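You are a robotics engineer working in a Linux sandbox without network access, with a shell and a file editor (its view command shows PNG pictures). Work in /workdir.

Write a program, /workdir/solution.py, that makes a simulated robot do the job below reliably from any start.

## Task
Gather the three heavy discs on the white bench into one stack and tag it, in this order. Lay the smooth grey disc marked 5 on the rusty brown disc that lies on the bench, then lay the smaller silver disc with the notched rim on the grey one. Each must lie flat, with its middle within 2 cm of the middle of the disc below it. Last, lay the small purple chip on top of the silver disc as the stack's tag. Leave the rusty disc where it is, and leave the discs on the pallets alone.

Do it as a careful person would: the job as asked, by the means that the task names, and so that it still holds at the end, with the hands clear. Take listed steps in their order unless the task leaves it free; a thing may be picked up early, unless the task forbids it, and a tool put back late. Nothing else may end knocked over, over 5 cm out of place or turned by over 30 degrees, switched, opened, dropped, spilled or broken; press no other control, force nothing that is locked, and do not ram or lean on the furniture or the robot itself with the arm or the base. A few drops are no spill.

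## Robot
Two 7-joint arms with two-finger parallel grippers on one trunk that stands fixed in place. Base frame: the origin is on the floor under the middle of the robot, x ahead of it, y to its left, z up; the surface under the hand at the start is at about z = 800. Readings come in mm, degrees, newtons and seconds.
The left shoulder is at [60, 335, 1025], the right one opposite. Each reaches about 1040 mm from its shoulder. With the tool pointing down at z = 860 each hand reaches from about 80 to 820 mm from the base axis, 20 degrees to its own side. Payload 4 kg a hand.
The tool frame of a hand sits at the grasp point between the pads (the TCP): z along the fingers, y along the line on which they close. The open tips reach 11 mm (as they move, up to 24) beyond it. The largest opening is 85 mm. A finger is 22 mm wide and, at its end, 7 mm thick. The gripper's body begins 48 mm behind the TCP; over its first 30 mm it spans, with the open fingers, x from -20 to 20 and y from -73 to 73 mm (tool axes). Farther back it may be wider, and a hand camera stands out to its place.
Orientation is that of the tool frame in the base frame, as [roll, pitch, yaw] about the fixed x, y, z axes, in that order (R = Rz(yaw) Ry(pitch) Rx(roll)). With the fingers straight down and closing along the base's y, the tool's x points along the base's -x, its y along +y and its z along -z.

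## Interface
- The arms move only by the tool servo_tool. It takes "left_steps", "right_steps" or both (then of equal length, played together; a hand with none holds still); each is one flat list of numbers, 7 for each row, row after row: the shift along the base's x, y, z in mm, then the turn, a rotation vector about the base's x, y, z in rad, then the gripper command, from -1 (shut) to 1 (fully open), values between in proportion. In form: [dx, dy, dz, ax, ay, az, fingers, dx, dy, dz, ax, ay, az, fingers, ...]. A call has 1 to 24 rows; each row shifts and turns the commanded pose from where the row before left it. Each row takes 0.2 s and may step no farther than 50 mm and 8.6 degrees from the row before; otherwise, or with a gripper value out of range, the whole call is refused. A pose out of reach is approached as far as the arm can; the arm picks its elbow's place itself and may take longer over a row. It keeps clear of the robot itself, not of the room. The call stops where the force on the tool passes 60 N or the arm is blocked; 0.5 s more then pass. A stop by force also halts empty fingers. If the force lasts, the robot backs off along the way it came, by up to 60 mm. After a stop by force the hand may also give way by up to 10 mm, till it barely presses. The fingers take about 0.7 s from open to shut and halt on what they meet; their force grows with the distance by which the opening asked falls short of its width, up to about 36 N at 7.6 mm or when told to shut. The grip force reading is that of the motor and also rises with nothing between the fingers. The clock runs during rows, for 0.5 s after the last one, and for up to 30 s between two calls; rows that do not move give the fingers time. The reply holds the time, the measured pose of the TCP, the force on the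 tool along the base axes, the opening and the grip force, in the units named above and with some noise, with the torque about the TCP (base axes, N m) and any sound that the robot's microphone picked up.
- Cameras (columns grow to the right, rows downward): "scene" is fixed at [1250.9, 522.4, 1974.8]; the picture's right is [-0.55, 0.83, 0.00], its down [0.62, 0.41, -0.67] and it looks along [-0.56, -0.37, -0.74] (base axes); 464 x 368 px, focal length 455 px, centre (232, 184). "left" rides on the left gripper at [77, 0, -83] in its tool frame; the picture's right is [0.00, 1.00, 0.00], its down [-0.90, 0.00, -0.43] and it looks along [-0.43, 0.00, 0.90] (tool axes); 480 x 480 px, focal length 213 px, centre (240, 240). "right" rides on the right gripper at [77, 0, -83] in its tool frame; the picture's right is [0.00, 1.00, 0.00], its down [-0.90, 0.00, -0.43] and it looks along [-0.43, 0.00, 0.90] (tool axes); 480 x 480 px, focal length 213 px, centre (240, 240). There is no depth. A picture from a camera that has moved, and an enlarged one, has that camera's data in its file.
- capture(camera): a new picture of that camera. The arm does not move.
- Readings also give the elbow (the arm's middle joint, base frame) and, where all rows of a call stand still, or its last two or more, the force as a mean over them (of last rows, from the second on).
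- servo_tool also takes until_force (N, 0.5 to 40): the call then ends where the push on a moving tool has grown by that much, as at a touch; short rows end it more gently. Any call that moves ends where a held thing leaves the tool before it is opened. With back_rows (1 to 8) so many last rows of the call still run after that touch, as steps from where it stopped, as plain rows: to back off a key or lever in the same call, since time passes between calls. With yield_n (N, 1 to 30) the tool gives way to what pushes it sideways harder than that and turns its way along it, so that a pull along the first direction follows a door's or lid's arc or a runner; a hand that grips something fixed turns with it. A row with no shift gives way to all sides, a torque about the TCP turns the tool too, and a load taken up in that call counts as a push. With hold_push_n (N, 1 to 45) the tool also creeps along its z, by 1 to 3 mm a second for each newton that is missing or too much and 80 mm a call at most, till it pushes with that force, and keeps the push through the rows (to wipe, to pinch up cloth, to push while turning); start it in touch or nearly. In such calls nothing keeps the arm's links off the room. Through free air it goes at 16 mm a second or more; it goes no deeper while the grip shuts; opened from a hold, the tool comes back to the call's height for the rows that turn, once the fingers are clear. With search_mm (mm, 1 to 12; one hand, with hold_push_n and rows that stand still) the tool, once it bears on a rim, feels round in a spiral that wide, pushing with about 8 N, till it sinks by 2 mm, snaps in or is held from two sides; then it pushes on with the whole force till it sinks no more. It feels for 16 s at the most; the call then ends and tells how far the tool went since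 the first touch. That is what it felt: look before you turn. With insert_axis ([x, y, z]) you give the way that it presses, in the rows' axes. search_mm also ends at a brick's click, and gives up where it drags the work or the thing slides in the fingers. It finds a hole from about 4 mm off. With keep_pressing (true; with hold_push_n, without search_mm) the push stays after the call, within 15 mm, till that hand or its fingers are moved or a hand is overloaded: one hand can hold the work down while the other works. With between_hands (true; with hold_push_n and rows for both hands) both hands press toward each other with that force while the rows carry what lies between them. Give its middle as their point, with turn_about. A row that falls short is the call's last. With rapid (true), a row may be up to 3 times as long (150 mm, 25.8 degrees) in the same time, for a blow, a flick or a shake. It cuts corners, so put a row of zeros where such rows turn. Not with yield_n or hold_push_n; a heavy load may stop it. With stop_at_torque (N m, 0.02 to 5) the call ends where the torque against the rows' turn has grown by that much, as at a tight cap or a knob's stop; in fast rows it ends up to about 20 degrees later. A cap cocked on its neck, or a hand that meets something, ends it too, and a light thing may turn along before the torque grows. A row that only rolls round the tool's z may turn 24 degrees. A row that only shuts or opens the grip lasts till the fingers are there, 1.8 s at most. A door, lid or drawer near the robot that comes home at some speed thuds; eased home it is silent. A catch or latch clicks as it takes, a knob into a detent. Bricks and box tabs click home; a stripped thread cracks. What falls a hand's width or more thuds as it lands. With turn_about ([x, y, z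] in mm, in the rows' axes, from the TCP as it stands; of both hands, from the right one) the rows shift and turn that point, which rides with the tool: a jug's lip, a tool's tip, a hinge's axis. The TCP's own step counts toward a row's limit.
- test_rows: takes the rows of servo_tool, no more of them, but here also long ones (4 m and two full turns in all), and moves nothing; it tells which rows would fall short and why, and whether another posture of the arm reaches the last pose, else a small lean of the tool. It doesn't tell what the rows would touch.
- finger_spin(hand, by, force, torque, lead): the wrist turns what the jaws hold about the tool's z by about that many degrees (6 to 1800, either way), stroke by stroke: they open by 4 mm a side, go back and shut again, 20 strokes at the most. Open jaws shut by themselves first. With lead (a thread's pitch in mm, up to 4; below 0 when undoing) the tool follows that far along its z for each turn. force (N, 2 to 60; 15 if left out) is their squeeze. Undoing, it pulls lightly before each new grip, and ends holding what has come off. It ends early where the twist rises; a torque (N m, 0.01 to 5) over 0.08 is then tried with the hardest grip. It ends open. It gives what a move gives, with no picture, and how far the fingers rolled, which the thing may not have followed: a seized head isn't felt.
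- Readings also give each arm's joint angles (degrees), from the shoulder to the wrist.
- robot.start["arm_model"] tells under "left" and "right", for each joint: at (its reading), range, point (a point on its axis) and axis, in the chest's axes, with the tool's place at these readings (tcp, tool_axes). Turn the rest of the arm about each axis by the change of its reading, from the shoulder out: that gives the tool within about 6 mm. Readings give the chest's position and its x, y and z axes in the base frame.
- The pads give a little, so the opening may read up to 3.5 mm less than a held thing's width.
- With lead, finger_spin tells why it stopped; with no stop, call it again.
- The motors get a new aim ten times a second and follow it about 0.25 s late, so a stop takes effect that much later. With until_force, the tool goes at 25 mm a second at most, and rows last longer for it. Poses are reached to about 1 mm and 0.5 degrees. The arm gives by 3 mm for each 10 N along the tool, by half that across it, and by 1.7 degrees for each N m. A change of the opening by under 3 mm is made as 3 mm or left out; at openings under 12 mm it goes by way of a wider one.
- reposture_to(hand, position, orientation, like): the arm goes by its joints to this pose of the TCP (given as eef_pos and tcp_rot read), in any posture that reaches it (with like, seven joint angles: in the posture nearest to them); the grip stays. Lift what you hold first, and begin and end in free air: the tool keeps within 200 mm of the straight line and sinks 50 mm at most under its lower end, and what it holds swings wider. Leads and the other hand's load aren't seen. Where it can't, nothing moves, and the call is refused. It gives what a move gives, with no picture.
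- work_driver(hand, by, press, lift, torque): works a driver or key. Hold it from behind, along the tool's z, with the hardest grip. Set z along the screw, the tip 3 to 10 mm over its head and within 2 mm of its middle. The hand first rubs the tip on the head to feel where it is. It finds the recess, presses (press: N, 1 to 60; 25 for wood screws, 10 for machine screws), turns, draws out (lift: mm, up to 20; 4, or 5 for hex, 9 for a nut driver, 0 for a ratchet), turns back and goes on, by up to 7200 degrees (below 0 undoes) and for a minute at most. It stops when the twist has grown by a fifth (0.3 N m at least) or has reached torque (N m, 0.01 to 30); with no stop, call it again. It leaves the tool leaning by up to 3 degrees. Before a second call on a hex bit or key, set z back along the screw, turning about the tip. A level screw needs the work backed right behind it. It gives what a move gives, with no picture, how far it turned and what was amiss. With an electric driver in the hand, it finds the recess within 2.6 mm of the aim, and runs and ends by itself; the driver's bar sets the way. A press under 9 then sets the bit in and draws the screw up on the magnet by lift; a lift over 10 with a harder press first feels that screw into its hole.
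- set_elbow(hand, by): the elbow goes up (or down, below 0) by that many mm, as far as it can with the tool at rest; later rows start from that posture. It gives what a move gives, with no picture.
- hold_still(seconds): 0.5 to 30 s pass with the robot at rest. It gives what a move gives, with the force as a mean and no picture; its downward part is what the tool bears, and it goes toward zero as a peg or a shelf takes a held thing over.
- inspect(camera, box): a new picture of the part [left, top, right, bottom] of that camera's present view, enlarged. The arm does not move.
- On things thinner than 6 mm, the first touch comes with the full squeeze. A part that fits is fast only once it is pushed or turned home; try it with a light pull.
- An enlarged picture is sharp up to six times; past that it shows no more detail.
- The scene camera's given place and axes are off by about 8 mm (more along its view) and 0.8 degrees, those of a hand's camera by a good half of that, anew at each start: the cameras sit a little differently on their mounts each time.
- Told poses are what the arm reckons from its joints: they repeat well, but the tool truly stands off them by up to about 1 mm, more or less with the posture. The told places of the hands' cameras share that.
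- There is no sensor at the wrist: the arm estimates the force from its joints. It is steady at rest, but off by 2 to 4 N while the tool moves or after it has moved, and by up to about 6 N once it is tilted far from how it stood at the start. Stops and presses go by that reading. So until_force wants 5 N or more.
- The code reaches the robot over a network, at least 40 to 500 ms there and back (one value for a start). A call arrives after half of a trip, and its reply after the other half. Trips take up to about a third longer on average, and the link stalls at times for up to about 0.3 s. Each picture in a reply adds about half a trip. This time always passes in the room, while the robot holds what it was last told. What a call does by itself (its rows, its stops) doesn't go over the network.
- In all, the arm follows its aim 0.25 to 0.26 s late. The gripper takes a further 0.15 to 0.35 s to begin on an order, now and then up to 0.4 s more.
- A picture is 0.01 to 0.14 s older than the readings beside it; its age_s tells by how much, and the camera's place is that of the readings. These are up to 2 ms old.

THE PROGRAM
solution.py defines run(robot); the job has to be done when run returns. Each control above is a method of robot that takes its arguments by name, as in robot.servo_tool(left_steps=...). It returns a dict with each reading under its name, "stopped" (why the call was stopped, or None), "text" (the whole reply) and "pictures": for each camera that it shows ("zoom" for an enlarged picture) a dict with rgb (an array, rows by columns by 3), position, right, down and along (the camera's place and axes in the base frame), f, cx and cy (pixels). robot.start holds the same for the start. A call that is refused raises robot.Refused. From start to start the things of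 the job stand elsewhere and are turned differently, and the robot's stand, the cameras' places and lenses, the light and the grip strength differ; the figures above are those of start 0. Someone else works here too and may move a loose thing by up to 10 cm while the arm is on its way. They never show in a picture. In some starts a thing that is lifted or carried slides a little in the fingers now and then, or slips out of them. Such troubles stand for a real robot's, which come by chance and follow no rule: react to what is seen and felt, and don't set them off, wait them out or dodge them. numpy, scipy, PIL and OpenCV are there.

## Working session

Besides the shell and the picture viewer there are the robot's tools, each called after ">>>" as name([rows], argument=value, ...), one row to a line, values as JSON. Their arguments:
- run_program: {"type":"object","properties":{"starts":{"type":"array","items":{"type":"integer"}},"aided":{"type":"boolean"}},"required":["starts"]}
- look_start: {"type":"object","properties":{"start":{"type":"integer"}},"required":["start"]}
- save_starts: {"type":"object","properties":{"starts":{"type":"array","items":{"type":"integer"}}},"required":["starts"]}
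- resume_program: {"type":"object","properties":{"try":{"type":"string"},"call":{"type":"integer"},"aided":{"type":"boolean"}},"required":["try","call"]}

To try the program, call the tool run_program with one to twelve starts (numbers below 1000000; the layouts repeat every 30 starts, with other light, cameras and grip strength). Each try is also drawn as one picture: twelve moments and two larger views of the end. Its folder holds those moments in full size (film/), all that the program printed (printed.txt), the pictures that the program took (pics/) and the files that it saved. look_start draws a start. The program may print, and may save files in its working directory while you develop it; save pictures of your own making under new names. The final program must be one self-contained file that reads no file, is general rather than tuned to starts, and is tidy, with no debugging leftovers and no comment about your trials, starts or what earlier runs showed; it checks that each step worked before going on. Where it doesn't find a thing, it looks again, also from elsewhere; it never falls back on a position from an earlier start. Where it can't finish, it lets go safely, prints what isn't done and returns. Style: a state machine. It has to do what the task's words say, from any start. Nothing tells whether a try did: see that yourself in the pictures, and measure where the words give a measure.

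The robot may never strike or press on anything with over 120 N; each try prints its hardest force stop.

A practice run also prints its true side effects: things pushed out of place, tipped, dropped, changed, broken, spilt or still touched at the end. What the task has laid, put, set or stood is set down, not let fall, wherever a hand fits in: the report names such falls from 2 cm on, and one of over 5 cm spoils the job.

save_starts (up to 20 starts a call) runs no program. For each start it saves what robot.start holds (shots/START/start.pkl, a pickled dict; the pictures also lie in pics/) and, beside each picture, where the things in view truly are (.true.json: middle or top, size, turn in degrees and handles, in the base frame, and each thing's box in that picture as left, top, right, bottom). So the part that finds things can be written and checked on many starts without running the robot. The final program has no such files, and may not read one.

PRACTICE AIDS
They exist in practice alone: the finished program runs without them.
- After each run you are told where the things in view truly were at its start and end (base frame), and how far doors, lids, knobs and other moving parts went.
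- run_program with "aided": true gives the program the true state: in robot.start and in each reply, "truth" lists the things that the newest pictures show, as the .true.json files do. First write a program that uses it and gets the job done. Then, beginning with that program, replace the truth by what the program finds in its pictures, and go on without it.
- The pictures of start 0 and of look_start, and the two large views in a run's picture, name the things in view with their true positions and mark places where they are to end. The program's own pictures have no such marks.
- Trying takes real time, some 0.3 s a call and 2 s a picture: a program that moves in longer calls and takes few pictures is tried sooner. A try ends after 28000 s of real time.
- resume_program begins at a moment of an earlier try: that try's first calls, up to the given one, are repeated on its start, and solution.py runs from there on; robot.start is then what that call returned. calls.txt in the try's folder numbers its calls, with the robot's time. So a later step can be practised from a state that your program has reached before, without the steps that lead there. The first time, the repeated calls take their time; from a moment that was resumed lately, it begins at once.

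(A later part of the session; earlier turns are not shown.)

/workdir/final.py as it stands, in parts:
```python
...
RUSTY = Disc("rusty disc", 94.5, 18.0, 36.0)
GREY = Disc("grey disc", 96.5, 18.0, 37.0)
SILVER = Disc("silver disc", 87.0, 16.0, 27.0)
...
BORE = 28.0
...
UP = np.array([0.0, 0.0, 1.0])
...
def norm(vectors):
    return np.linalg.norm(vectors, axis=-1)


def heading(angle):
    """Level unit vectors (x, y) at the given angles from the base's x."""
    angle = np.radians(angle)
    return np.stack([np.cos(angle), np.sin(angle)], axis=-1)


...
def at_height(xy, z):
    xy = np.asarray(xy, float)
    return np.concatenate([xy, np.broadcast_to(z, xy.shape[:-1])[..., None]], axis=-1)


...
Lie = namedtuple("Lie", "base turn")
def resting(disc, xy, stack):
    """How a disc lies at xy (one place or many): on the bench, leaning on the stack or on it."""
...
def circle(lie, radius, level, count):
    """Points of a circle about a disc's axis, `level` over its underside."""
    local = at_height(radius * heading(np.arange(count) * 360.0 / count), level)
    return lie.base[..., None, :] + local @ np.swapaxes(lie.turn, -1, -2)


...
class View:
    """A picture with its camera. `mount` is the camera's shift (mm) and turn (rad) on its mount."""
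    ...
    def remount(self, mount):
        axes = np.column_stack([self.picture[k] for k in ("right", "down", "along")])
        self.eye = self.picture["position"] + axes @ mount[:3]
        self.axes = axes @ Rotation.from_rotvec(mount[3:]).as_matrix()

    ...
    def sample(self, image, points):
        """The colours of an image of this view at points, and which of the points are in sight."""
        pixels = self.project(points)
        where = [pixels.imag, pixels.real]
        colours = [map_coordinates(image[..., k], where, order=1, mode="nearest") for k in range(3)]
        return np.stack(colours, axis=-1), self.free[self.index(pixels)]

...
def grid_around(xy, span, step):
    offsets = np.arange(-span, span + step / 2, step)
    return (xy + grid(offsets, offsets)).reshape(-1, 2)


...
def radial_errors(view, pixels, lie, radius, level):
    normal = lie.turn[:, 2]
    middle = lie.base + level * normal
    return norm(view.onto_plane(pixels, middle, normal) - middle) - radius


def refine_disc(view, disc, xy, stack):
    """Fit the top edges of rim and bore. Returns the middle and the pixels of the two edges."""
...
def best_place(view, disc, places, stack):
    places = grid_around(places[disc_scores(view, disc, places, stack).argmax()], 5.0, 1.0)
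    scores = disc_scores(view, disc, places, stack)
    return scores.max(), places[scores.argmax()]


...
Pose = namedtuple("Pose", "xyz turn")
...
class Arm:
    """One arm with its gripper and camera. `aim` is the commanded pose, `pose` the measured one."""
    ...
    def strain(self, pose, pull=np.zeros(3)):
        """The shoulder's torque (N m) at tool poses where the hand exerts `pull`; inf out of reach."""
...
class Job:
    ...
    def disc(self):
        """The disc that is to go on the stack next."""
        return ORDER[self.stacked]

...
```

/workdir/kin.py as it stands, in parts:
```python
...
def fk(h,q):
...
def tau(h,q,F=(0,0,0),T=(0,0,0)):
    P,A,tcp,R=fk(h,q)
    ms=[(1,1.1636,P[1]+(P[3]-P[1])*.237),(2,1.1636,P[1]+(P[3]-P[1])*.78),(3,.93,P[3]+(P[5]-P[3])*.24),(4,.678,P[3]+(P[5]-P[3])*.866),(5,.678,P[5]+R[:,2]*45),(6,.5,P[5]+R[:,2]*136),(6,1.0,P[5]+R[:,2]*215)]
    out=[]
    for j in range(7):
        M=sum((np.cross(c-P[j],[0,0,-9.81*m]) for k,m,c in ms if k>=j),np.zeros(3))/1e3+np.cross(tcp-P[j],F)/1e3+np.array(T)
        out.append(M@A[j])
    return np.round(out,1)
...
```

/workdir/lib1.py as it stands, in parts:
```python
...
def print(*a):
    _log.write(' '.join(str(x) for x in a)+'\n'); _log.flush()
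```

```bash
cd /workdir; python3 sm.py 013; echo; grep -A14 '^PICK' runs/013_start5/log.txt | sed -e 's/| ste .*rus[^t]*t0//' | cut -c1-150 | tail -22; echo; head -40 runs/013_start1/log.txt | sed -e 's/| ste .*//' | cut -c1-150
```

```text
013_start1 t 211 grip [] err [] score []
     surv MISS !!'the grey disc is not where it was') reco surv MISS !!'the grey disc is not where it was') reco surv MISS !!'the grey disc is not where it was') reco surv MISS !!'the grey disc is not where it was') reco surv MISS !!'the grey disc is not where it was') reco surv MISS !!'the grey disc is not where it was') reco surv MISS !!'the grey disc is not where it was') reco surv MISS !!'the grey disc is not where it was') reco surv MISS !!'the grey disc is not where it was') reco fini reco
013_start104 t 265 grip 22 err [(1.5, 'grey'), (2.1, 'grey')] score [(0.42, 'silv'), (0.57, 'silv')]
     surv stag1(l) stag1 lean(r) slid(r) stag2(r) stag2 lean(r) SLIP slid(r) pick lay_ fini reco
013_start14 t 248 grip 26 err [(2.0, 'grey'), (2.2, 'grey')] score [(0.46, 'silv'), (0.48, 'silv')]
     surv stag1(l) stag1 lean(r) slid(r) stag2(r) stag2 lean(r) slid(r) pick lay_ fini reco
013_start16 t 290 grip 35 err [(1.7, 'silv'), (1.9, 'grey')] score [(0.58, 'silv'), (0.6, 'silv')]
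     surv stag1 !!'there is no place to lift the grey disc from') reco surv stag1(r) stag1 lean(l24) slid(l24) stag2(r) stag2 lean(l24) slid(l24) pick lay_ fini reco
013_start5 t 277 grip 42 err [(2.7, 'rust'), (2.9, 'silv')] score [(0.44, 'silv'), (0.59, 'rust')]
     surv stag1(r) stag1 lean(l24) slid(l24) stag2(r) stag2 lean(l24) slid(l12) pick !!'the fingers did not close on the chip') reco surv fini reco
013_start9 t 283 grip 34 err [(2.1, 'silv'), (2.4, 'grey')] score [(0.41, 'silv'), (0.44, 'silv')]
     surv stag1(r) stag1 lean(l24) SLIP stag1(l) stag1 lean(l24) slid(l24) stag2(r) stag2 lean(l24) slid(l24) pick !!'the fingers did not close on the chip') reco SLIP surv fini reco

PICK_CHIP 3 t249 rust 686,122 grey 686,116 silv 687,115
    look 22 left 544,350,907 q -40,71,-98,89,71,98,122  | tur 688,116,845 t0 | pla 554,352,801 t0
      chip ('554,350', 800.0, np.float64(6.0), ('0,-2', -1))
      l t259 p 554.3,349.9,878.9 e 0.3,-0.1,0.1 er 0.1,0.2,-0.1 F -1,-1,0 T -0.1,-0.3,0.1 g 58.3/0 q -39,73,-96,89,73,96,123 
      l t260 p 554.1,349.8,826.2 e 0.1,-0.2,-0.6 er -0.1,-0.4,-0.1 F 0,-1,0 T 0.0,-0.1,-0.1 g 58.3/0 q -40,78,-92,93,78,92,121 
      l t263 p 553.9,349.8,819.0 e -0.1,-0.2,8.2 er 0.0,-0.1,-0.1 F -0,0,0 T -0.1,-0.0,0.0 g 58.3/0 q -40,78,-92,93,78,91,121 stopped in row 7 (left h
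      l t264 p 553.8,349.8,822.3 e -0.2,-0.2,-0.3 er 0.0,-0.2,0.0 F 0,-0,-1 T 0.1,0.1,0.2 g 58.3/0 q -40,78,-92,93,78,91,121 
      l t266 p 553.8,349.4,823.6 e 0.0,-0.4,1.3 er -0.0,0.2,0.0 F 1,-0,3 T -0.1,0.1,0.2 g 0.0/34 q -40,78,-92,93,78,91,121 
  !! Setback('the fingers did not close on the chip')
RECOVER 3 t266 rust 686,122 grey 686,116 silv 687,115
SURVEY 3 t270 rust 686,122 grey 686,116 silv 687,115
    look 23 left 490,300,1151 q -46,43,-112,82,55,101,128  | tur 688,116,845 t0 | pla 607,348,801 t0
    look 24 right 490,-299,1150 q -48,40,-108,82,51,98,131  | tur 688,116,845 t0 | pla 607,348,801 t0
      chip ('685,118', 852.0, np.float64(6.0), ('78,-230', -4))
CALIBRATE 3 t277 rust 686,122 grey 686,116 silv 652,72

SURVEY 1 t6
    look 0 left 490,300,1150 q -52,19,-79,82,25,81,154 
    look 1 right 490,-300,1150 q -54,22,-86,82,29,82,150 
      chip ('670,561', 800.0, np.float64(87.0), ('-7,10', 89))
CALIBRATE 1 t12 rust 759,209 grey 629,-57 silv 580,-399
    look 2 left 570,-18,1020 q 18,55,-60,40,47,100,162 
      saw grey 0.48 627,-49 err 4.1,2.2,0.0
    look 3 left 574,-12,935 q 13,59,-61,54,48,88,156 
      saw grey 0.37 630,-50 err 6.7,1.0,0.0
    look 4 left 574,-13,935 q 17,54,-46,53,36,84,77 
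      MISS grey disc
  !! Setback('the grey disc is not where it was')
RECOVER 1 t27 rust 759,209 grey 630,-50 silv 580,-399
SURVEY 1 t27 rust 759,209 grey 630,-50 silv 580,-399
    look 5 left 490,300,1150 q -54,21,-83,82,27,82,152 
    look 6 right 490,-299,1150 q -54,22,-86,83,30,82,150 
      chip ('670,560', 800.0, np.float64(93.0), ('-7,9', -85))
CALIBRATE 1 t34 rust 759,209 grey 627,-49 silv 580,-399
    look 7 left 574,-14,1021 q 18,56,-62,40,48,101,161 
      saw grey 0.48 627,-49 err 4.3,2.1,0.0
    look 8 left 574,-12,935 q 13,60,-63,53,50,90,156 
      saw grey 0.36 630,-50 err 7.2,0.9,0.0
    look 9 left 573,-13,935 q 16,55,-48,54,37,84,76 
      saw grey 0.33 620,-49 err -2.9,2.0,0.0
    look 10 left 572,-17,934 q 22,51,-31,53,24,81,-2 
      MISS grey disc
  !! Setback('the grey disc is not where it was')
RECOVER 1 t52 rust 759,209 grey 620,-49 silv 580,-399
SURVEY 1 t52 rust 759,209 grey 620,-49 silv 580,-399
    look 11 left 490,301,1149 q -54,22,-86,82,30,82,151 
    look 12 right 490,-299,1150 q -53,22,-85,82,29,82,150 
      chip ('670,561', 800.0, np.float64(87.0), ('-7,10', 89))
CALIBRATE 1 t61 rust 759,209 grey 629,-57 silv 581,-399
    look 13 left 570,-17,1019 q 18,56,-64,40,49,101,161 
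      saw grey 0.47 627,-49 err 4.3,2.2,0.0
    look 14 left 574,-12,935 q 12,60,-64,53,51,90,155 
      saw grey 0.37 630,-50 err 6.6,0.8,0.0
    look 15 left 574,-13,935 q 16,56,-49,53,39,85,76 
      MISS grey disc
  !! Setback('the grey disc is not where it was')
```

```bash
cd /workdir; cat > vv.py <<'E'
import sys,pickle,glob,numpy as np
from PIL import Image,ImageDraw
ims=[]
for a in sys.argv[2:]:
    run,ks=a.split(':'); V=pickle.load(open(glob.glob(f'runs/{run}')[0]+'/views.pkl','rb'))
    for k in ks.split(','):
        im=Image.fromarray(V[int(k)]['pic']['rgb']); ImageDraw.Draw(im).text((4,4),f'{run}:{k}',fill=(255,255,0)); ims.append(im)
c=int(sys.argv[1]); M=Image.new('RGB',(480*c,480*((len(ims)+c-1)//c)))
for k,i in enumerate(ims): M.paste(i,(k%c*480,k//c*480))
M.save('pics/m.png')
E
python3 vv.py 3 013_start1:1,3,4 013_start5:23,24 013_start104:20
```

```text
(no output)
```

View /workdir/pics/m.png

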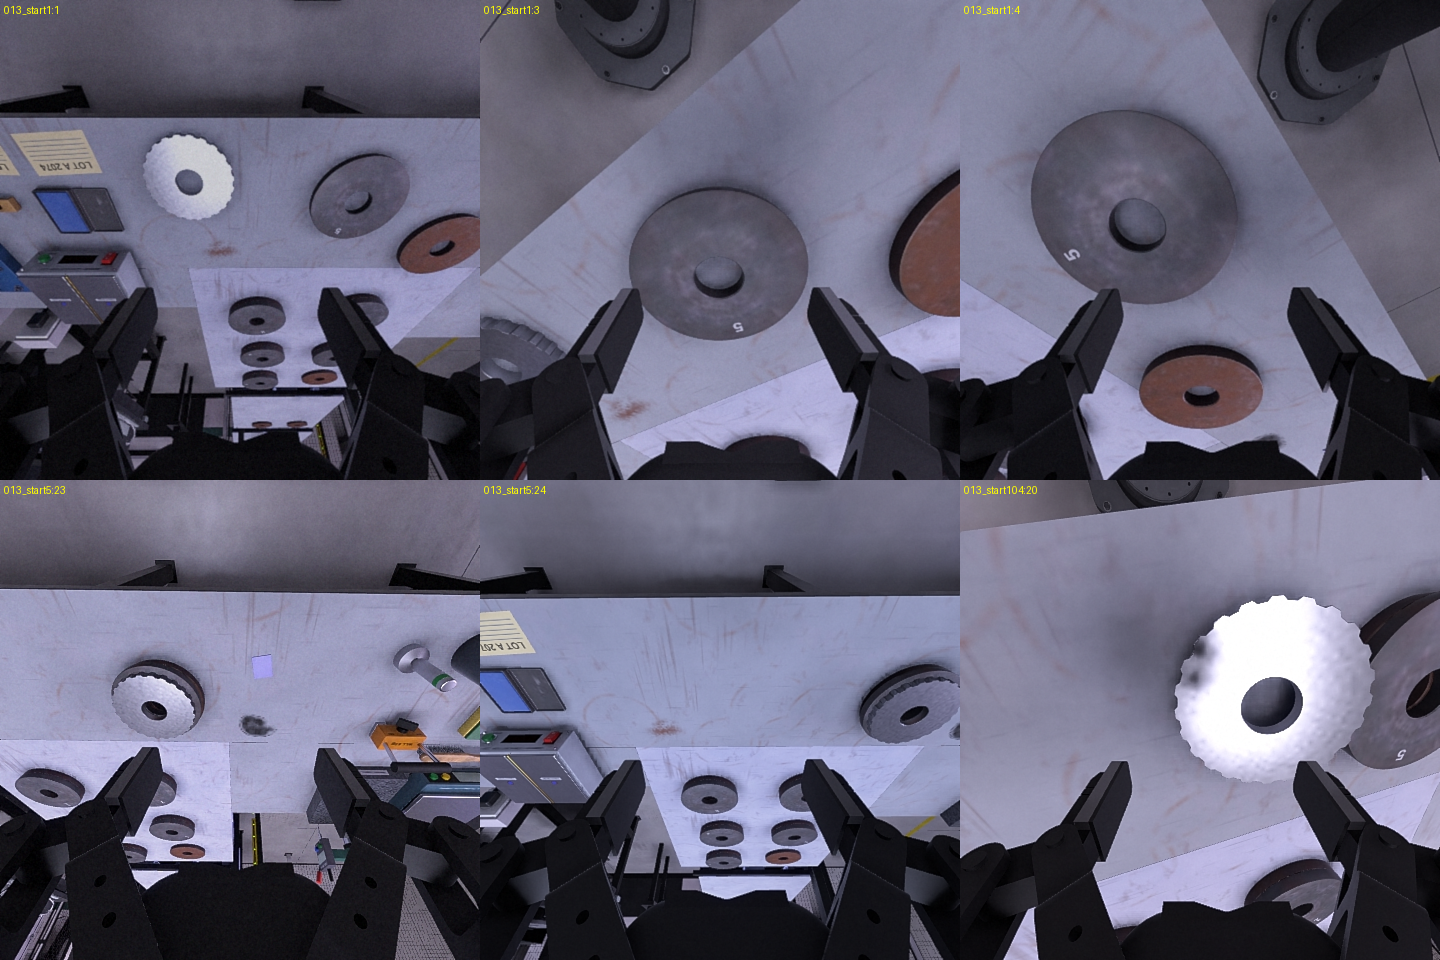

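```bash
cd /workdir; cat > ld.py <<'E'
import pickle,glob,sys,time
exec(''.join(open(f'src/{f}.py').read() for f in ('a_head','b_vision','c_arm','d_plan','e_job')))
def views(pat):
    for d in sorted(glob.glob(f'runs/{pat}')):
        try: V=pickle.load(open(d+'/views.pkl','rb'))
        except FileNotFoundError: continue
        M={v['side']:v['mount'] for v in V}
        for k,v in enumerate(V): yield d[5:],k,v,M[v['side']]
E
python3 - <<'E'
exec(open('ld.py').read())
from PIL import Image
rows=[]
for d,k,v,m in views('01[23]*'):
    t=v['truth'].get('turned disc')
    if t and t['tilt']==0 and v['state']=='lean' and t['centre'][2]<810 and norm(v['pic']['position'][:2]-t['centre'][:2])<150:
        V=View(v['pic'],m); lie=Lie(at_height(np.array(t['centre'][:2]),800.),np.eye(3))
        rings=np.stack([circle(lie,r,16,1440) for r in np.arange(97,72,-.25)])
        c,s=V.sample(v['pic']['rgb'].astype('f4'),rings); rows.append(np.roll(c,-int(t['yaw']*4),1))
Image.fromarray(np.vstack(rows[:6]).astype('u1')).save('pics/m.png')
for d,k,v,m in views('01[23]*'):
    t=v['truth'].get('plastic chip')
    if t and v['side']=='left' and (v['state'] in('pick_chip','lay_chip') or k==0):
        V=View(v['pic'],m); c=np.array(t['centre'])+[0,0,2]
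        a,s=V.sample(V.rgb,c+at_height(grid_around(np.zeros(2),8,4),0)); b,_=V.sample(V.rgb,c+at_height(42*heading(np.arange(0,360,10.)),-3))
        if s.all(): print(d,k,v['state'],np.median(a,0).round(),np.median(b,0).round())
E
```

```text
012_start0 0 survey [139. 133. 212.] [137. 137. 158.]
012_start0 26 pick_chip [134. 128. 200.] [129. 129. 151.]
012_start0 29 pick_chip [137. 131. 207.] [135. 135. 158.]
012_start0 32 pick_chip [138. 132. 206.] [134. 134. 156.]
012_start0 33 lay_chip [148. 143. 220.] [148. 147. 166.]
013_start1 0 survey [150. 144. 237.] [151. 151. 183.]
013_start104 0 survey [170. 161. 246.] [156. 154. 183.]
013_start104 22 pick_chip [146. 138. 224.] [143. 141. 169.]
013_start104 23 lay_chip [131. 124. 200.] [123. 121. 145.]
013_start14 0 survey [194. 182. 248.] [181. 176. 203.]
013_start14 22 pick_chip [159. 149. 227.] [152. 148. 171.]
013_start14 23 lay_chip [144. 135. 209.] [122. 118. 135.]
013_start16 0 survey [182. 177. 252.] [163. 162. 191.]
013_start16 24 pick_chip [141. 136. 218.] [137. 135. 160.]
013_start16 25 lay_chip [132. 127. 204.] [ 89.  88. 105.]
013_start5 0 survey [173. 168. 248.] [160. 158. 193.]
013_start5 22 pick_chip [155. 149. 239.] [149. 145. 176.]
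013_start9 0 survey [149. 142. 218.] [143. 139. 161.]
013_start9 26 pick_chip [125. 118. 192.] [128. 126. 146.]
```

View /workdir/pics/m.png

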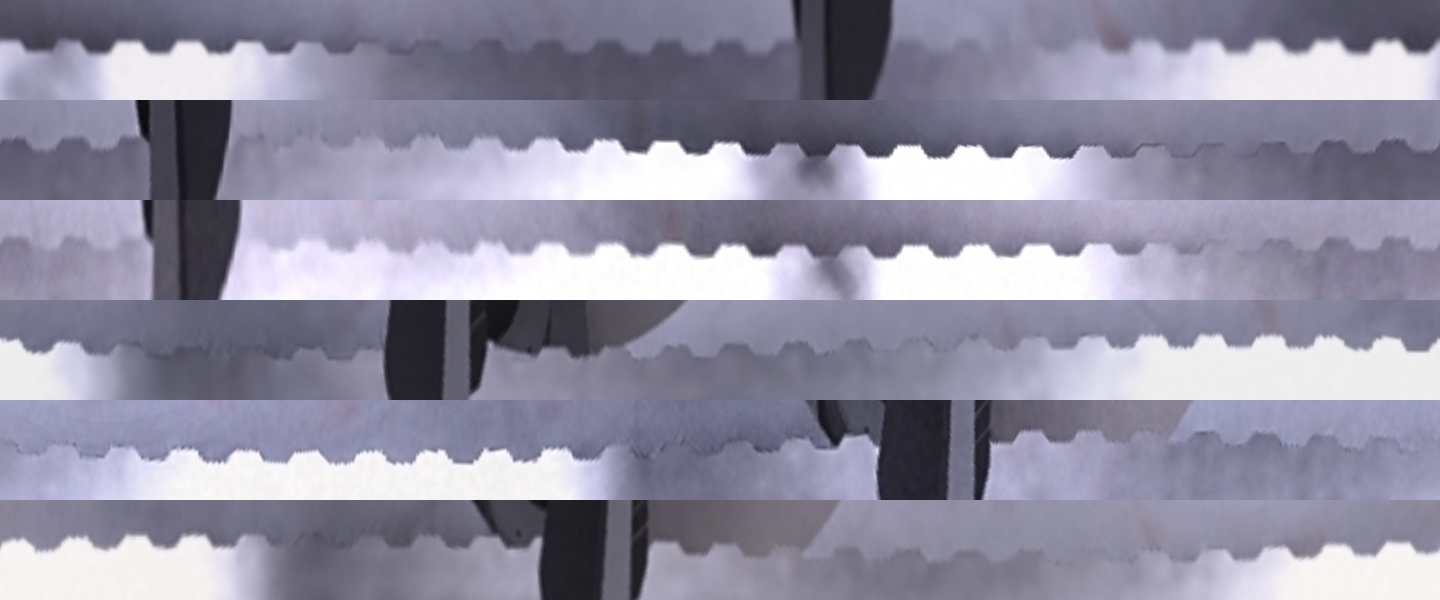

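```bash
cd /workdir; show(){ awk "/^$2/{c++} c==$3{print; if(++n>=$4)exit}" runs/$1/log.txt | sed -e 's/| tur[^|]*//; s/| pla[^|]*//' | cut -c1-175; }; show 013_start16 LEAN 1 28; echo; show 013_start9 LEAN 1 14; echo; show 013_start104 LEAN 2 14
```

```text
LEAN 1 t92 rust 738,78 grey 567,-62 silv 710,-440
    plan left side 39 lean 24 8 6.8
    look 14 left 587,10,908 q -11,65,-84,88,75,64,-27 | ste 568,-62,809 t0 | rus 741,79,809 t0 
      saw grey 0.79 569,-63 err 1.3,-0.6,0.0
      l t108 p 605.8,-11.3,849.3 e -0.2,-0.3,-0.4 er 0.1,-0.0,-0.1 F 3,-1,0 T 0.3,0.4,0.0 g 85.1/0 q -7,70,-79,86,80,60,-28 
      l t110 p 615.2,-20.9,820.8 e 0.9,0.2,0.4 er -0.3,0.1,0.1 F 0,-1,0 T 0.2,-0.1,0.1 g 85.1/0 q -5,73,-77,84,82,58,-28 
      l t112 p 613.8,-21.5,821.3 e -1.4,-0.6,0.5 er 0.0,0.3,-0.4 F -2,-3,-0 T 0.5,-0.0,0.6 g 72.0/36 q -5,73,-77,84,82,58,-28 
      l t115 p 609.2,-22.9,846.2 e -0.7,1.7,-6.2 er 0.7,0.4,-0.1 F 1,1,-23 T 0.4,0.5,-0.4 g 71.5/35 q -1,68,-75,87,88,63,-35 
      l t118 p 655.9,13.7,845.5 e -2.2,-1.1,-6.9 er 0.2,0.8,0.2 F -2,-4,-21 T 0.4,0.4,0.0 g 71.5/34 q -5,69,-75,82,85,61,-26 
      l t120 p 656.7,14.2,842.5 e -0.2,-0.5,4.9 er 0.6,-1.0,0.1 F -2,-1,-11 T 0.6,-0.2,-0.2 g 71.5/35 q -6,70,-75,82,84,60,-25 
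      l t123 p 656.6,14.3,842.7 e -0.3,-0.4,5.1 er 0.8,-0.7,0.3 F 2,0,2 T 0.2,0.2,-0.1 g 85.1/0 q -6,70,-75,81,84,60,-24 
    look 15 left 624,37,929 q -11,61,-81,85,77,65,-24 | ste 614,-26,820 t6 | rus 741,79,809 t0 
      saw grey 0.85 615,-26 err 0.7,-0.5,-0.4
      saw rust 0.74 742,78 err 0.7,-1.2,0.0
SLIDE 1 t126 rust 742,78 grey 615,-26 silv 710,-440
    plan left side -141 lean 24 13 4.0
    look 16 left 533,-39,910 q -1,63,-85,94,85,70,-44 | ste 614,-26,820 t6 | rus 741,79,809 t0 
      saw grey 0.81 615,-26 err 0.3,-0.7,-0.6
      l t132 p 552.2,-55.3,854.0 e -0.9,-0.3,0.1 er -0.0,0.3,-0.2 F 0,-1,1 T 0.2,-0.1,0.0 g 85.1/0 q 1,69,-80,92,90,66,-44 
      l t135 p 564.6,-62.9,824.7 e 0.8,0.1,-0.2 er -0.2,-0.1,-0.2 F 1,-1,2 T 0.2,0.3,0.1 g 85.1/0 q 2,71,-77,91,93,63,-44 
      l t137 p 564.7,-62.7,825.0 e 0.1,0.2,0.3 er 0.1,-0.1,-0.1 F 0,-1,1 T 0.5,-0.2,0.2 g 72.0/35 q 2,71,-77,91,93,63,-44 
      l t140 p 565.3,-61.3,840.8 e 0.0,0.5,-4.5 er 0.2,0.6,-0.2 F 3,-3,-21 T 0.3,-0.1,-0.4 g 71.5/35 q -1,73,-82,88,86,64,-38 
      l t146 p 694.4,41.9,841.3 e -2.3,-4.0,1.3 er 0.3,0.0,0.0 F -2,-5,-12 T 0.3,0.0,-0.5 g 71.5/35 q -10,78,-86,71,82,67,-11 
      l t147 p 694.4,42.2,841.4 e 0.1,-3.9,3.5 er 0.1,-0.0,-0.0 F 0,-5,-9 T 0.3,-0.2,-0.5 g 71.5/35 q -10,78,-86,71,82,66,-11 
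      l t148 p 694.4,42.2,841.6 e -0.0,-0.0,2.4 er 0.2,-0.1,0.1 F 0,-3,-8 T 0.4,-0.6,0.5 g 71.5/35 q -10,78,-86,71,82,66,-11 
      l t150 p 694.1,42.3,841.8 e -0.3,0.1,2.6 er 0.3,-0.0,0.1 F 1,-1,-0 T 0.2,0.1,-0.1 g 85.1/0 q -10,78,-85,71,81,66,-11 
    look 17 left 670,71,928 q -14,70,-90,74,75,72,-10 | ste 742,78,828 t0 | rus 741,79,809 t0 
      saw grey 0.83 743,77 err 0.8,-0.5,-1.0

LEAN 1 t64 rust 681,121 grey 544,-51 silv 729,-411
    plan left side 52 lean 24 8 4.7
    look 12 left 550,22,908 q -11,63,-86,98,82,67,-51 | ste 544,-51,809 t0 | rus 680,120,809 t0 
      saw grey 0.82 544,-50 err 0.4,1.4,0.0
      l t78 p 568.5,8.3,849.1 e -0.7,-0.4,-0.6 er -0.2,0.0,-0.1 F -1,0,0 T -0.1,-0.1,0.1 g 85.3/0 q -8,68,-81,97,88,63,-52 
      l t80 p 580.2,1.5,820.5 e 0.8,0.9,0.1 er -0.3,-0.0,-0.1 F -0,-1,-1 T 0.0,-0.1,0.2 g 85.3/0 q -7,71,-78,95,91,61,-53 
      l t83 p 578.7,-2.4,822.4 e -1.5,-3.9,1.9 er 0.1,0.2,0.3 F -2,-5,1 T -0.1,0.2,-0.2 g 71.5/34 q -6,71,-78,95,90,61,-53 
      l t86 p 578.3,-1.5,852.0 e 2.3,2.2,-0.4 er 0.1,-0.1,0.3 F -1,-1,-25 T -0.2,-0.2,0.2 g 70.4/32 q -1,66,-76,94,92,68,-56 
      l t88 p 576.1,-3.1,850.0 e 2.5,2.9,3.3 er 0.1,-0.1,-0.1 F -1,-0,-1 T -0.0,-0.2,0.2 g 7.1/2 q -0,66,-76,95,92,68,-56 stopped in row 3 (left hand): the held thing left the
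    look 13 left 536,11,931 q -4,57,-83,98,83,72,-55 | ste 545,-44,809 t0 | rus 680,120,809 t0 
      saw grey 0.86 546,-43 err 0.5,1.3,0.0
      saw rust 0.90 681,121 err 0.5,0.8,0.0
STAGE 1 t93 rust 681,121 grey 546,-43 silv 729,-411
    plan left side 270 lean 0 2 -0.3

LEAN 2 t174 rust 552,115 grey 554,118 silv 513,-98
    plan right side 79 lean 0 8 0.0
    look 18 right 524,-43,915 q -0,72,-96,75,74,100,92 | ste 553,118,828 t0 | rus 552,115,809 t0 
      saw silv 0.67 514,-98 err 1.2,-0.3,0.0
      r t184 p 525.0,-43.2,851.8 e 0.5,-0.4,0.1 er 0.2,-0.0,-0.4 F 0,0,1 T -0.0,0.0,0.1 g 76.5/0 q -1,77,-93,80,78,95,90 
      r t187 p 524.5,-42.1,819.6 e -0.0,0.7,-0.1 er -0.3,-0.3,-0.1 F -2,-1,2 T 0.2,-0.1,0.1 g 76.5/0 q -1,79,-91,81,80,93,89 
      r t189 p 523.9,-43.4,820.0 e -0.6,-1.3,0.4 er -0.3,0.4,-0.3 F -3,-5,1 T 0.7,-0.2,-0.0 g 61.4/22 q -1,79,-91,81,79,93,89 
      r t194 p 521.7,-54.3,861.1 e -0.7,0.1,-3.4 er 0.0,-0.0,0.1 F -3,-2,-16 T 0.1,0.0,-0.3 g 62.1/22 q -15,81,-100,94,80,83,89 
      r t197 p 535.8,4.8,875.3 e 0.0,-12.9,10.8 er -0.2,-0.6,0.0 F 2,1,1 T -0.1,0.3,0.1 g 0.0/17 q -6,79,-99,85,81,84,89 stopped in row 11 (right hand): the held thing left th
    look 19 right 530,-22,966 q -8,72,-105,81,73,91,92 | ste 553,118,828 t0 | rus 552,115,809 t0 
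      saw silv 0.57 524,-56 err 1.2,-0.6,-0.6
      saw grey 0.77 554,118 err 1.0,0.1,-1.0
SLIDE 2 t201 rust 552,115 grey 554,118 silv 524,-56
    plan right side -100 lean 0 14 0.1
```

```bash
cd /workdir; python3 - <<'E'
from kin import *
exec(open('ld.py').read())
for h,q,F in (('left',[-5,69,-75,82,85,61,-26],(-2,-4,-21)),('left',[-1,68,-75,87,88,63,-35],(0,0,-22)),('right',[-5,77,-91,84,80,84,69],(-3,-3,-22)),('right',[-10,81,-99,83,82,84,88],(-1,-3,-18))):
    P,A,tcp,R=fk(h,q); s=P[1]; w=P[5]-s; e=w/norm(w); el=P[3]-s; el-=el@e*e; a=np.cross(UP,e); a/=norm(a)
    class Rb: start=pickle.load(open('shots/0/start.pkl','rb'))
    print(tcp.round(),tau(h,q,F),'swivel',np.degrees(np.arctan2(el@a,el@np.cross(e,a))).round(),Arm(Rb,h).strain(Pose(tcp,R),-np.array(F,float)))
E
grep -A12 '^PICK' runs/013_start9/log.txt | sed -e 's/| ste .*rus[^t]*t0//' | cut -c1-200
```

```text
[653.  11. 847.] [ 3.  34.3 14.8  9.  -3.3  1.7 -0. ] swivel 67.0 34.01974412852461
[608. -20. 843.] [ 0.  33.2 16.5  7.9 -3.1  2.1 -0. ] swivel 66.0 32.92814187648499
[545. -27. 839.] [-0.5 31.5 17.7  4.9 -1.2  2.5 -0. ] swivel -84.0 31.029500241428437
[570. -35. 860.] [-1.2 29.3 17.3  2.5 -0.   3.3 -0. ] swivel -93.0 28.41221281751871
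PICK_CHIP 3 t259 rust 680,120 grey 681,121 silv 681,127
    look 26 left 523,375,906 q -45,72,-101,93,71,99,17  | tur 680,125,845 t0 | pla 520,375,801 t0
      chip ('521,376', 800.0, np.float64(111.0), ('1,1', 1))
      l t266 p 520.5,375.9,879.2 e -0.5,-0.1,0.4 er 0.1,0.1,-0.1 F -2,0,-0 T -0.1,-0.2,-0.1 g 58.4/0 q -45,74,-99,96,73,97,16 
      l t267 p 521.7,375.2,825.9 e 0.7,-0.8,-0.9 er 0.0,0.2,-0.2 F 0,0,2 T -0.1,0.1,0.0 g 58.4/0 q -45,79,-95,99,78,94,15 
      l t269 p 521.2,376.5,819.4 e 0.2,0.5,8.6 er 0.1,0.1,0.3 F -0,1,2 T -0.1,0.1,-0.0 g 58.4/0 q -45,80,-95,99,79,93,14 stopped in row 7 (left hand): the force on the tool changed by as much as was a
      l t270 p 521.4,375.6,823.0 e 0.4,-0.4,0.0 er -0.0,-0.4,0.0 F 0,1,0 T -0.2,0.2,0.1 g 58.4/0 q -46,79,-95,100,79,93,14 
      l t272 p 521.3,375.6,826.5 e -0.1,0.0,3.5 er 0.0,-0.1,-0.2 F -2,1,7 T -0.2,0.1,0.0 g 0.0/25 q -46,79,-95,100,78,93,14 
  !! Setback('the fingers did not close on the chip')
RECOVER 3 t272 rust 680,120 grey 681,121 silv 681,127
      l t273 p 520.3,375.8,877.1 e -0.1,0.2,-44.4 er -0.1,0.1,0.1 F -1,1,-3 T -0.1,-0.1,-0.0 g 0.0/21 q -46,74,-99,97,74,96,16 stopped in row 3 (left hand): the held thing left the tool; the commanded
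      l t276 p 520.4,375.8,877.1 e 0.1,0.0,0.0 er 0.1,0.0,0.0 F -1,1,-2 T -0.1,-0.1,-0.0 g 85.3/0 q -46,74,-99,97,74,96,16 
SURVEY 3 t276 rust 680,120 grey 681,121 silv 681,127
```

```bash
cd /workdir; grep -E ' 2(5[5-9]|6[0-9])\.' runs/013_start5/calls.txt; cat > solution.py <<'E'
def run(robot):
    def peek(tag):
        r=robot.capture(camera='scene'); print(tag,[(t['centre'],t['yaw'],t.get('tilt')) for t in r['truth'] if 'chip' in t['name']])
    peek('before')
    robot.capture(camera='left')
    r=robot.servo_tool(left_steps=[0,0,0,0,0,0,-1.]*3); print(r['left_finger_gap'],r['left_eef_pos'])
    peek('after')
E
```

```text
123 257.6 s servo_tool
124 258.8 s servo_tool
125 260.4 s servo_tool
126 262.7 s servo_tool
127 263.9 s servo_tool
128 265.9 s servo_tool
129 267.8 s servo_tool
```

>>> resume_program(try="013_start5", call=127, aided=true)

```text
start 5: the program ran to its end; ended at 268 s after 4 calls; force stops 0; side effects: none; picture: runs/014_start5/film.png
truly, at the start (base frame, mm): steel disc middle [635.0, -167.0, 809.0], turned -111.0 degrees; rusty disc middle [687.0, 125.0, 809.0], turned -166.0 degrees; turned disc middle [552.0, -463.0, 808.0], turned -74.0 degrees; plastic chip middle [554.0, 352.0, 801.0], turned 7.0 degrees
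truly, at the end (base frame, mm): steel disc middle [687.0, 118.0, 828.0], turned -113.0 degrees; rusty disc middle [687.0, 125.0, 809.0], turned -166.0 degrees; turned disc middle [688.0, 116.0, 845.0], turned -72.0 degrees; plastic chip middle [607.0, 348.0, 801.0], turned 10.0 degrees; bore plug middle [580.0, 640.0, 857.0], turned -90.0 degrees; magnet knob middle [741.0, 701.0, 833.0], turned to -55.0 degrees (shut -55.0, open 55.0); lot card middle [530.0, -730.0, 800.0], its own corners [[489.0, -669.0, 800.0], [495.0, -795.0, 800.0], [571.0, -792.0, 800.0], [564.0, -665.0, 801.0]], 100% lying open; hand magnet middle [780.0, 700.0, 868.0], turned -90.0 degrees; brush pot middle [570.0, 770.0, 855.0], turned -90.0 degrees
truly, parts that move: demagnetiser switch turns from 8 (shut) to -8 (open) degrees: 8 at the start, 8 to 8 on the way, 8 at the end; magnet knob turns from -55 (shut) to 55 (open) degrees: -55 at the start, -55 to -55 on the way, -55 at the end
before [([607.0, 348.0, 801.0], 10.0, 0)]
0.0 [554.2, 349.2, 823.6]
after [([607.0, 348.0, 801.0], 10.0, 0)]
```

```bash
cd /workdir; ls src runs | tail -20; python3 - <<'E'
exec(open('ld.py').read())
# apparent radii and mounts with weak radius priors
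import itertools
for d,g in itertools.groupby(views('01[23]*'),key=lambda x:x[0]):
    g=list(g)
    for side in ('left','right'):
        c=[x for x in g if x[2]['state']=='calibrate' and x[2]['side']==side][:4]
        if len(c)<4: continue
        T=c[0][2]['truth']; disc,t=min(((RUSTY,T['rusty disc']),(GREY,T['steel disc']),(SILVER,T['turned disc'])),key=lambda p:norm(np.array(p[1]['centre'][:2])-c[1][2]['pic']['position'][:2]))
        xy=np.array(t['centre'][:2]); V=[View(x[2]['pic']) for x in c]; m=np.zeros(6); lie=resting(disc,xy,None)
        for it in range(3):
            E=[]
            for v in V:
                v.remount(m); p=best_place(v,disc,grid_around(xy,12,3.),None)[1]; E.append(refine_disc(v,disc,p,None)[1])
            def f(tr):
                for v in V: v.remount(tr[:6])
                l=resting(disc,xy+tr[6:8],None)
                return np.concatenate([radial_errors(v,px,l,r,disc.height) for v,e in zip(V,E) for px,r in zip(e,np.array([disc.radius,BORE])+tr[8:])]+[tr/np.array([9,9,9,.02,.02,.02,20,20,5,5])])
            tr=least_squares(f,np.zeros(10),loss='soft_l1').x; m=tr[:6]
        print(d,side,disc.name[:4],tr[:3].round(1),np.degrees(tr[3:6]).round(2),'xy',tr[6:8].round(1),'dr',tr[8:].round(2),'used',c[0][3][:3].round(1),'sc %.2f'%np.percentile(abs(f(tr)),70))
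E
```

```text
010_start3
010_start5
010_start8
011_start0
012_start0
013_start1
013_start104
013_start14
013_start16
013_start5
013_start9
014_start5

src:
a_head.py
b_vision.py
c_arm.py
d_plan.py
e_job.py
z_debug.py
012_start0 left rust [1.3 3.8 8.6] [ 0.2  -1.05  1.21] xy [-0.1  0.2] dr [-0.62 -1.13] used [-0.5  3.3  7.9] sc 0.56
012_start0 right silv [4.7 5.8 4.9] [ 0.51 -0.23 -0.53] xy [0.  0.1] dr [-3.09 -1.48] used [4.8 5.1 1. ] sc 1.11
013_start1 left grey [-1.2 -0.7 11.3] [ 0.42 -0.43  1.38] xy [-0.7  1.3] dr [-0.77 -0.56] used [0. 0. 0.] sc 0.57
013_start104 left rust [5.3 1.6 2.1] [-0.13 -0.36  0.72] xy [-2.1 -0.6] dr [-0.66 -1.03] used [4.1 1.6 1.4] sc 0.55
013_start104 right grey [-6.3  1.7  7.9] [ 0.22 -0.16  0.06] xy [ 0.3 -0. ] dr [-0.39 -0.39] used [-6.3  1.4  7.2] sc 0.48
013_start14 left rust [ 1.3  3.9 -1.8] [ 0.37 -0.06  0.34] xy [1.5 0.9] dr [-0.28 -0.97] used [ 0.9  3.7 -2.1] sc 0.52
013_start14 right grey [-6.4  6.1  6.8] [ 0.17  0.81 -1.96] xy [-1.6  1.1] dr [-0.41 -0.47] used [-3.8  5.2  6.5] sc 0.48
013_start16 left rust [ 1.4 -3.  -3.4] [-0.04  0.14  0.54] xy [ 0.6 -1.9] dr [-0.43 -1.14] used [ 0.8 -3.  -3.6] sc 0.57
013_start16 right grey [ 1.6  2.5 -9.7] [ 0.23 -1.26  1.11] xy [-1. -1.] dr [-0.89 -0.49] used [-1.4  1.6 -9.1] sc 0.47
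013_start5 left rust [1.4 7.6 1.9] [-0.1  -0.11 -0.12] xy [-0.9 -1.9] dr [-0.52 -1.17] used [1.5 7.3 1.1] sc 0.52
013_start5 right silv [-0.8  2.3  8.2] [ 0.57 -0.22  0.06] xy [-0.6  0.3] dr [-3.35 -1.3 ] used [-1.2  1.3  4.5] sc 1.13
013_start9 left rust [2.5 0.5 2.4] [ 0.5  -0.26  0.66] xy [0.1 0.9] dr [-1.07 -1.21] used [1.6 0.1 0.8] sc 0.50
013_start9 right silv [1.6 3.9 2.5] [ 0.12 -0.23  0.16] xy [-0.5 -1. ] dr [-3.59 -1.54] used [1.  3.2 0.2] sc 1.09
```

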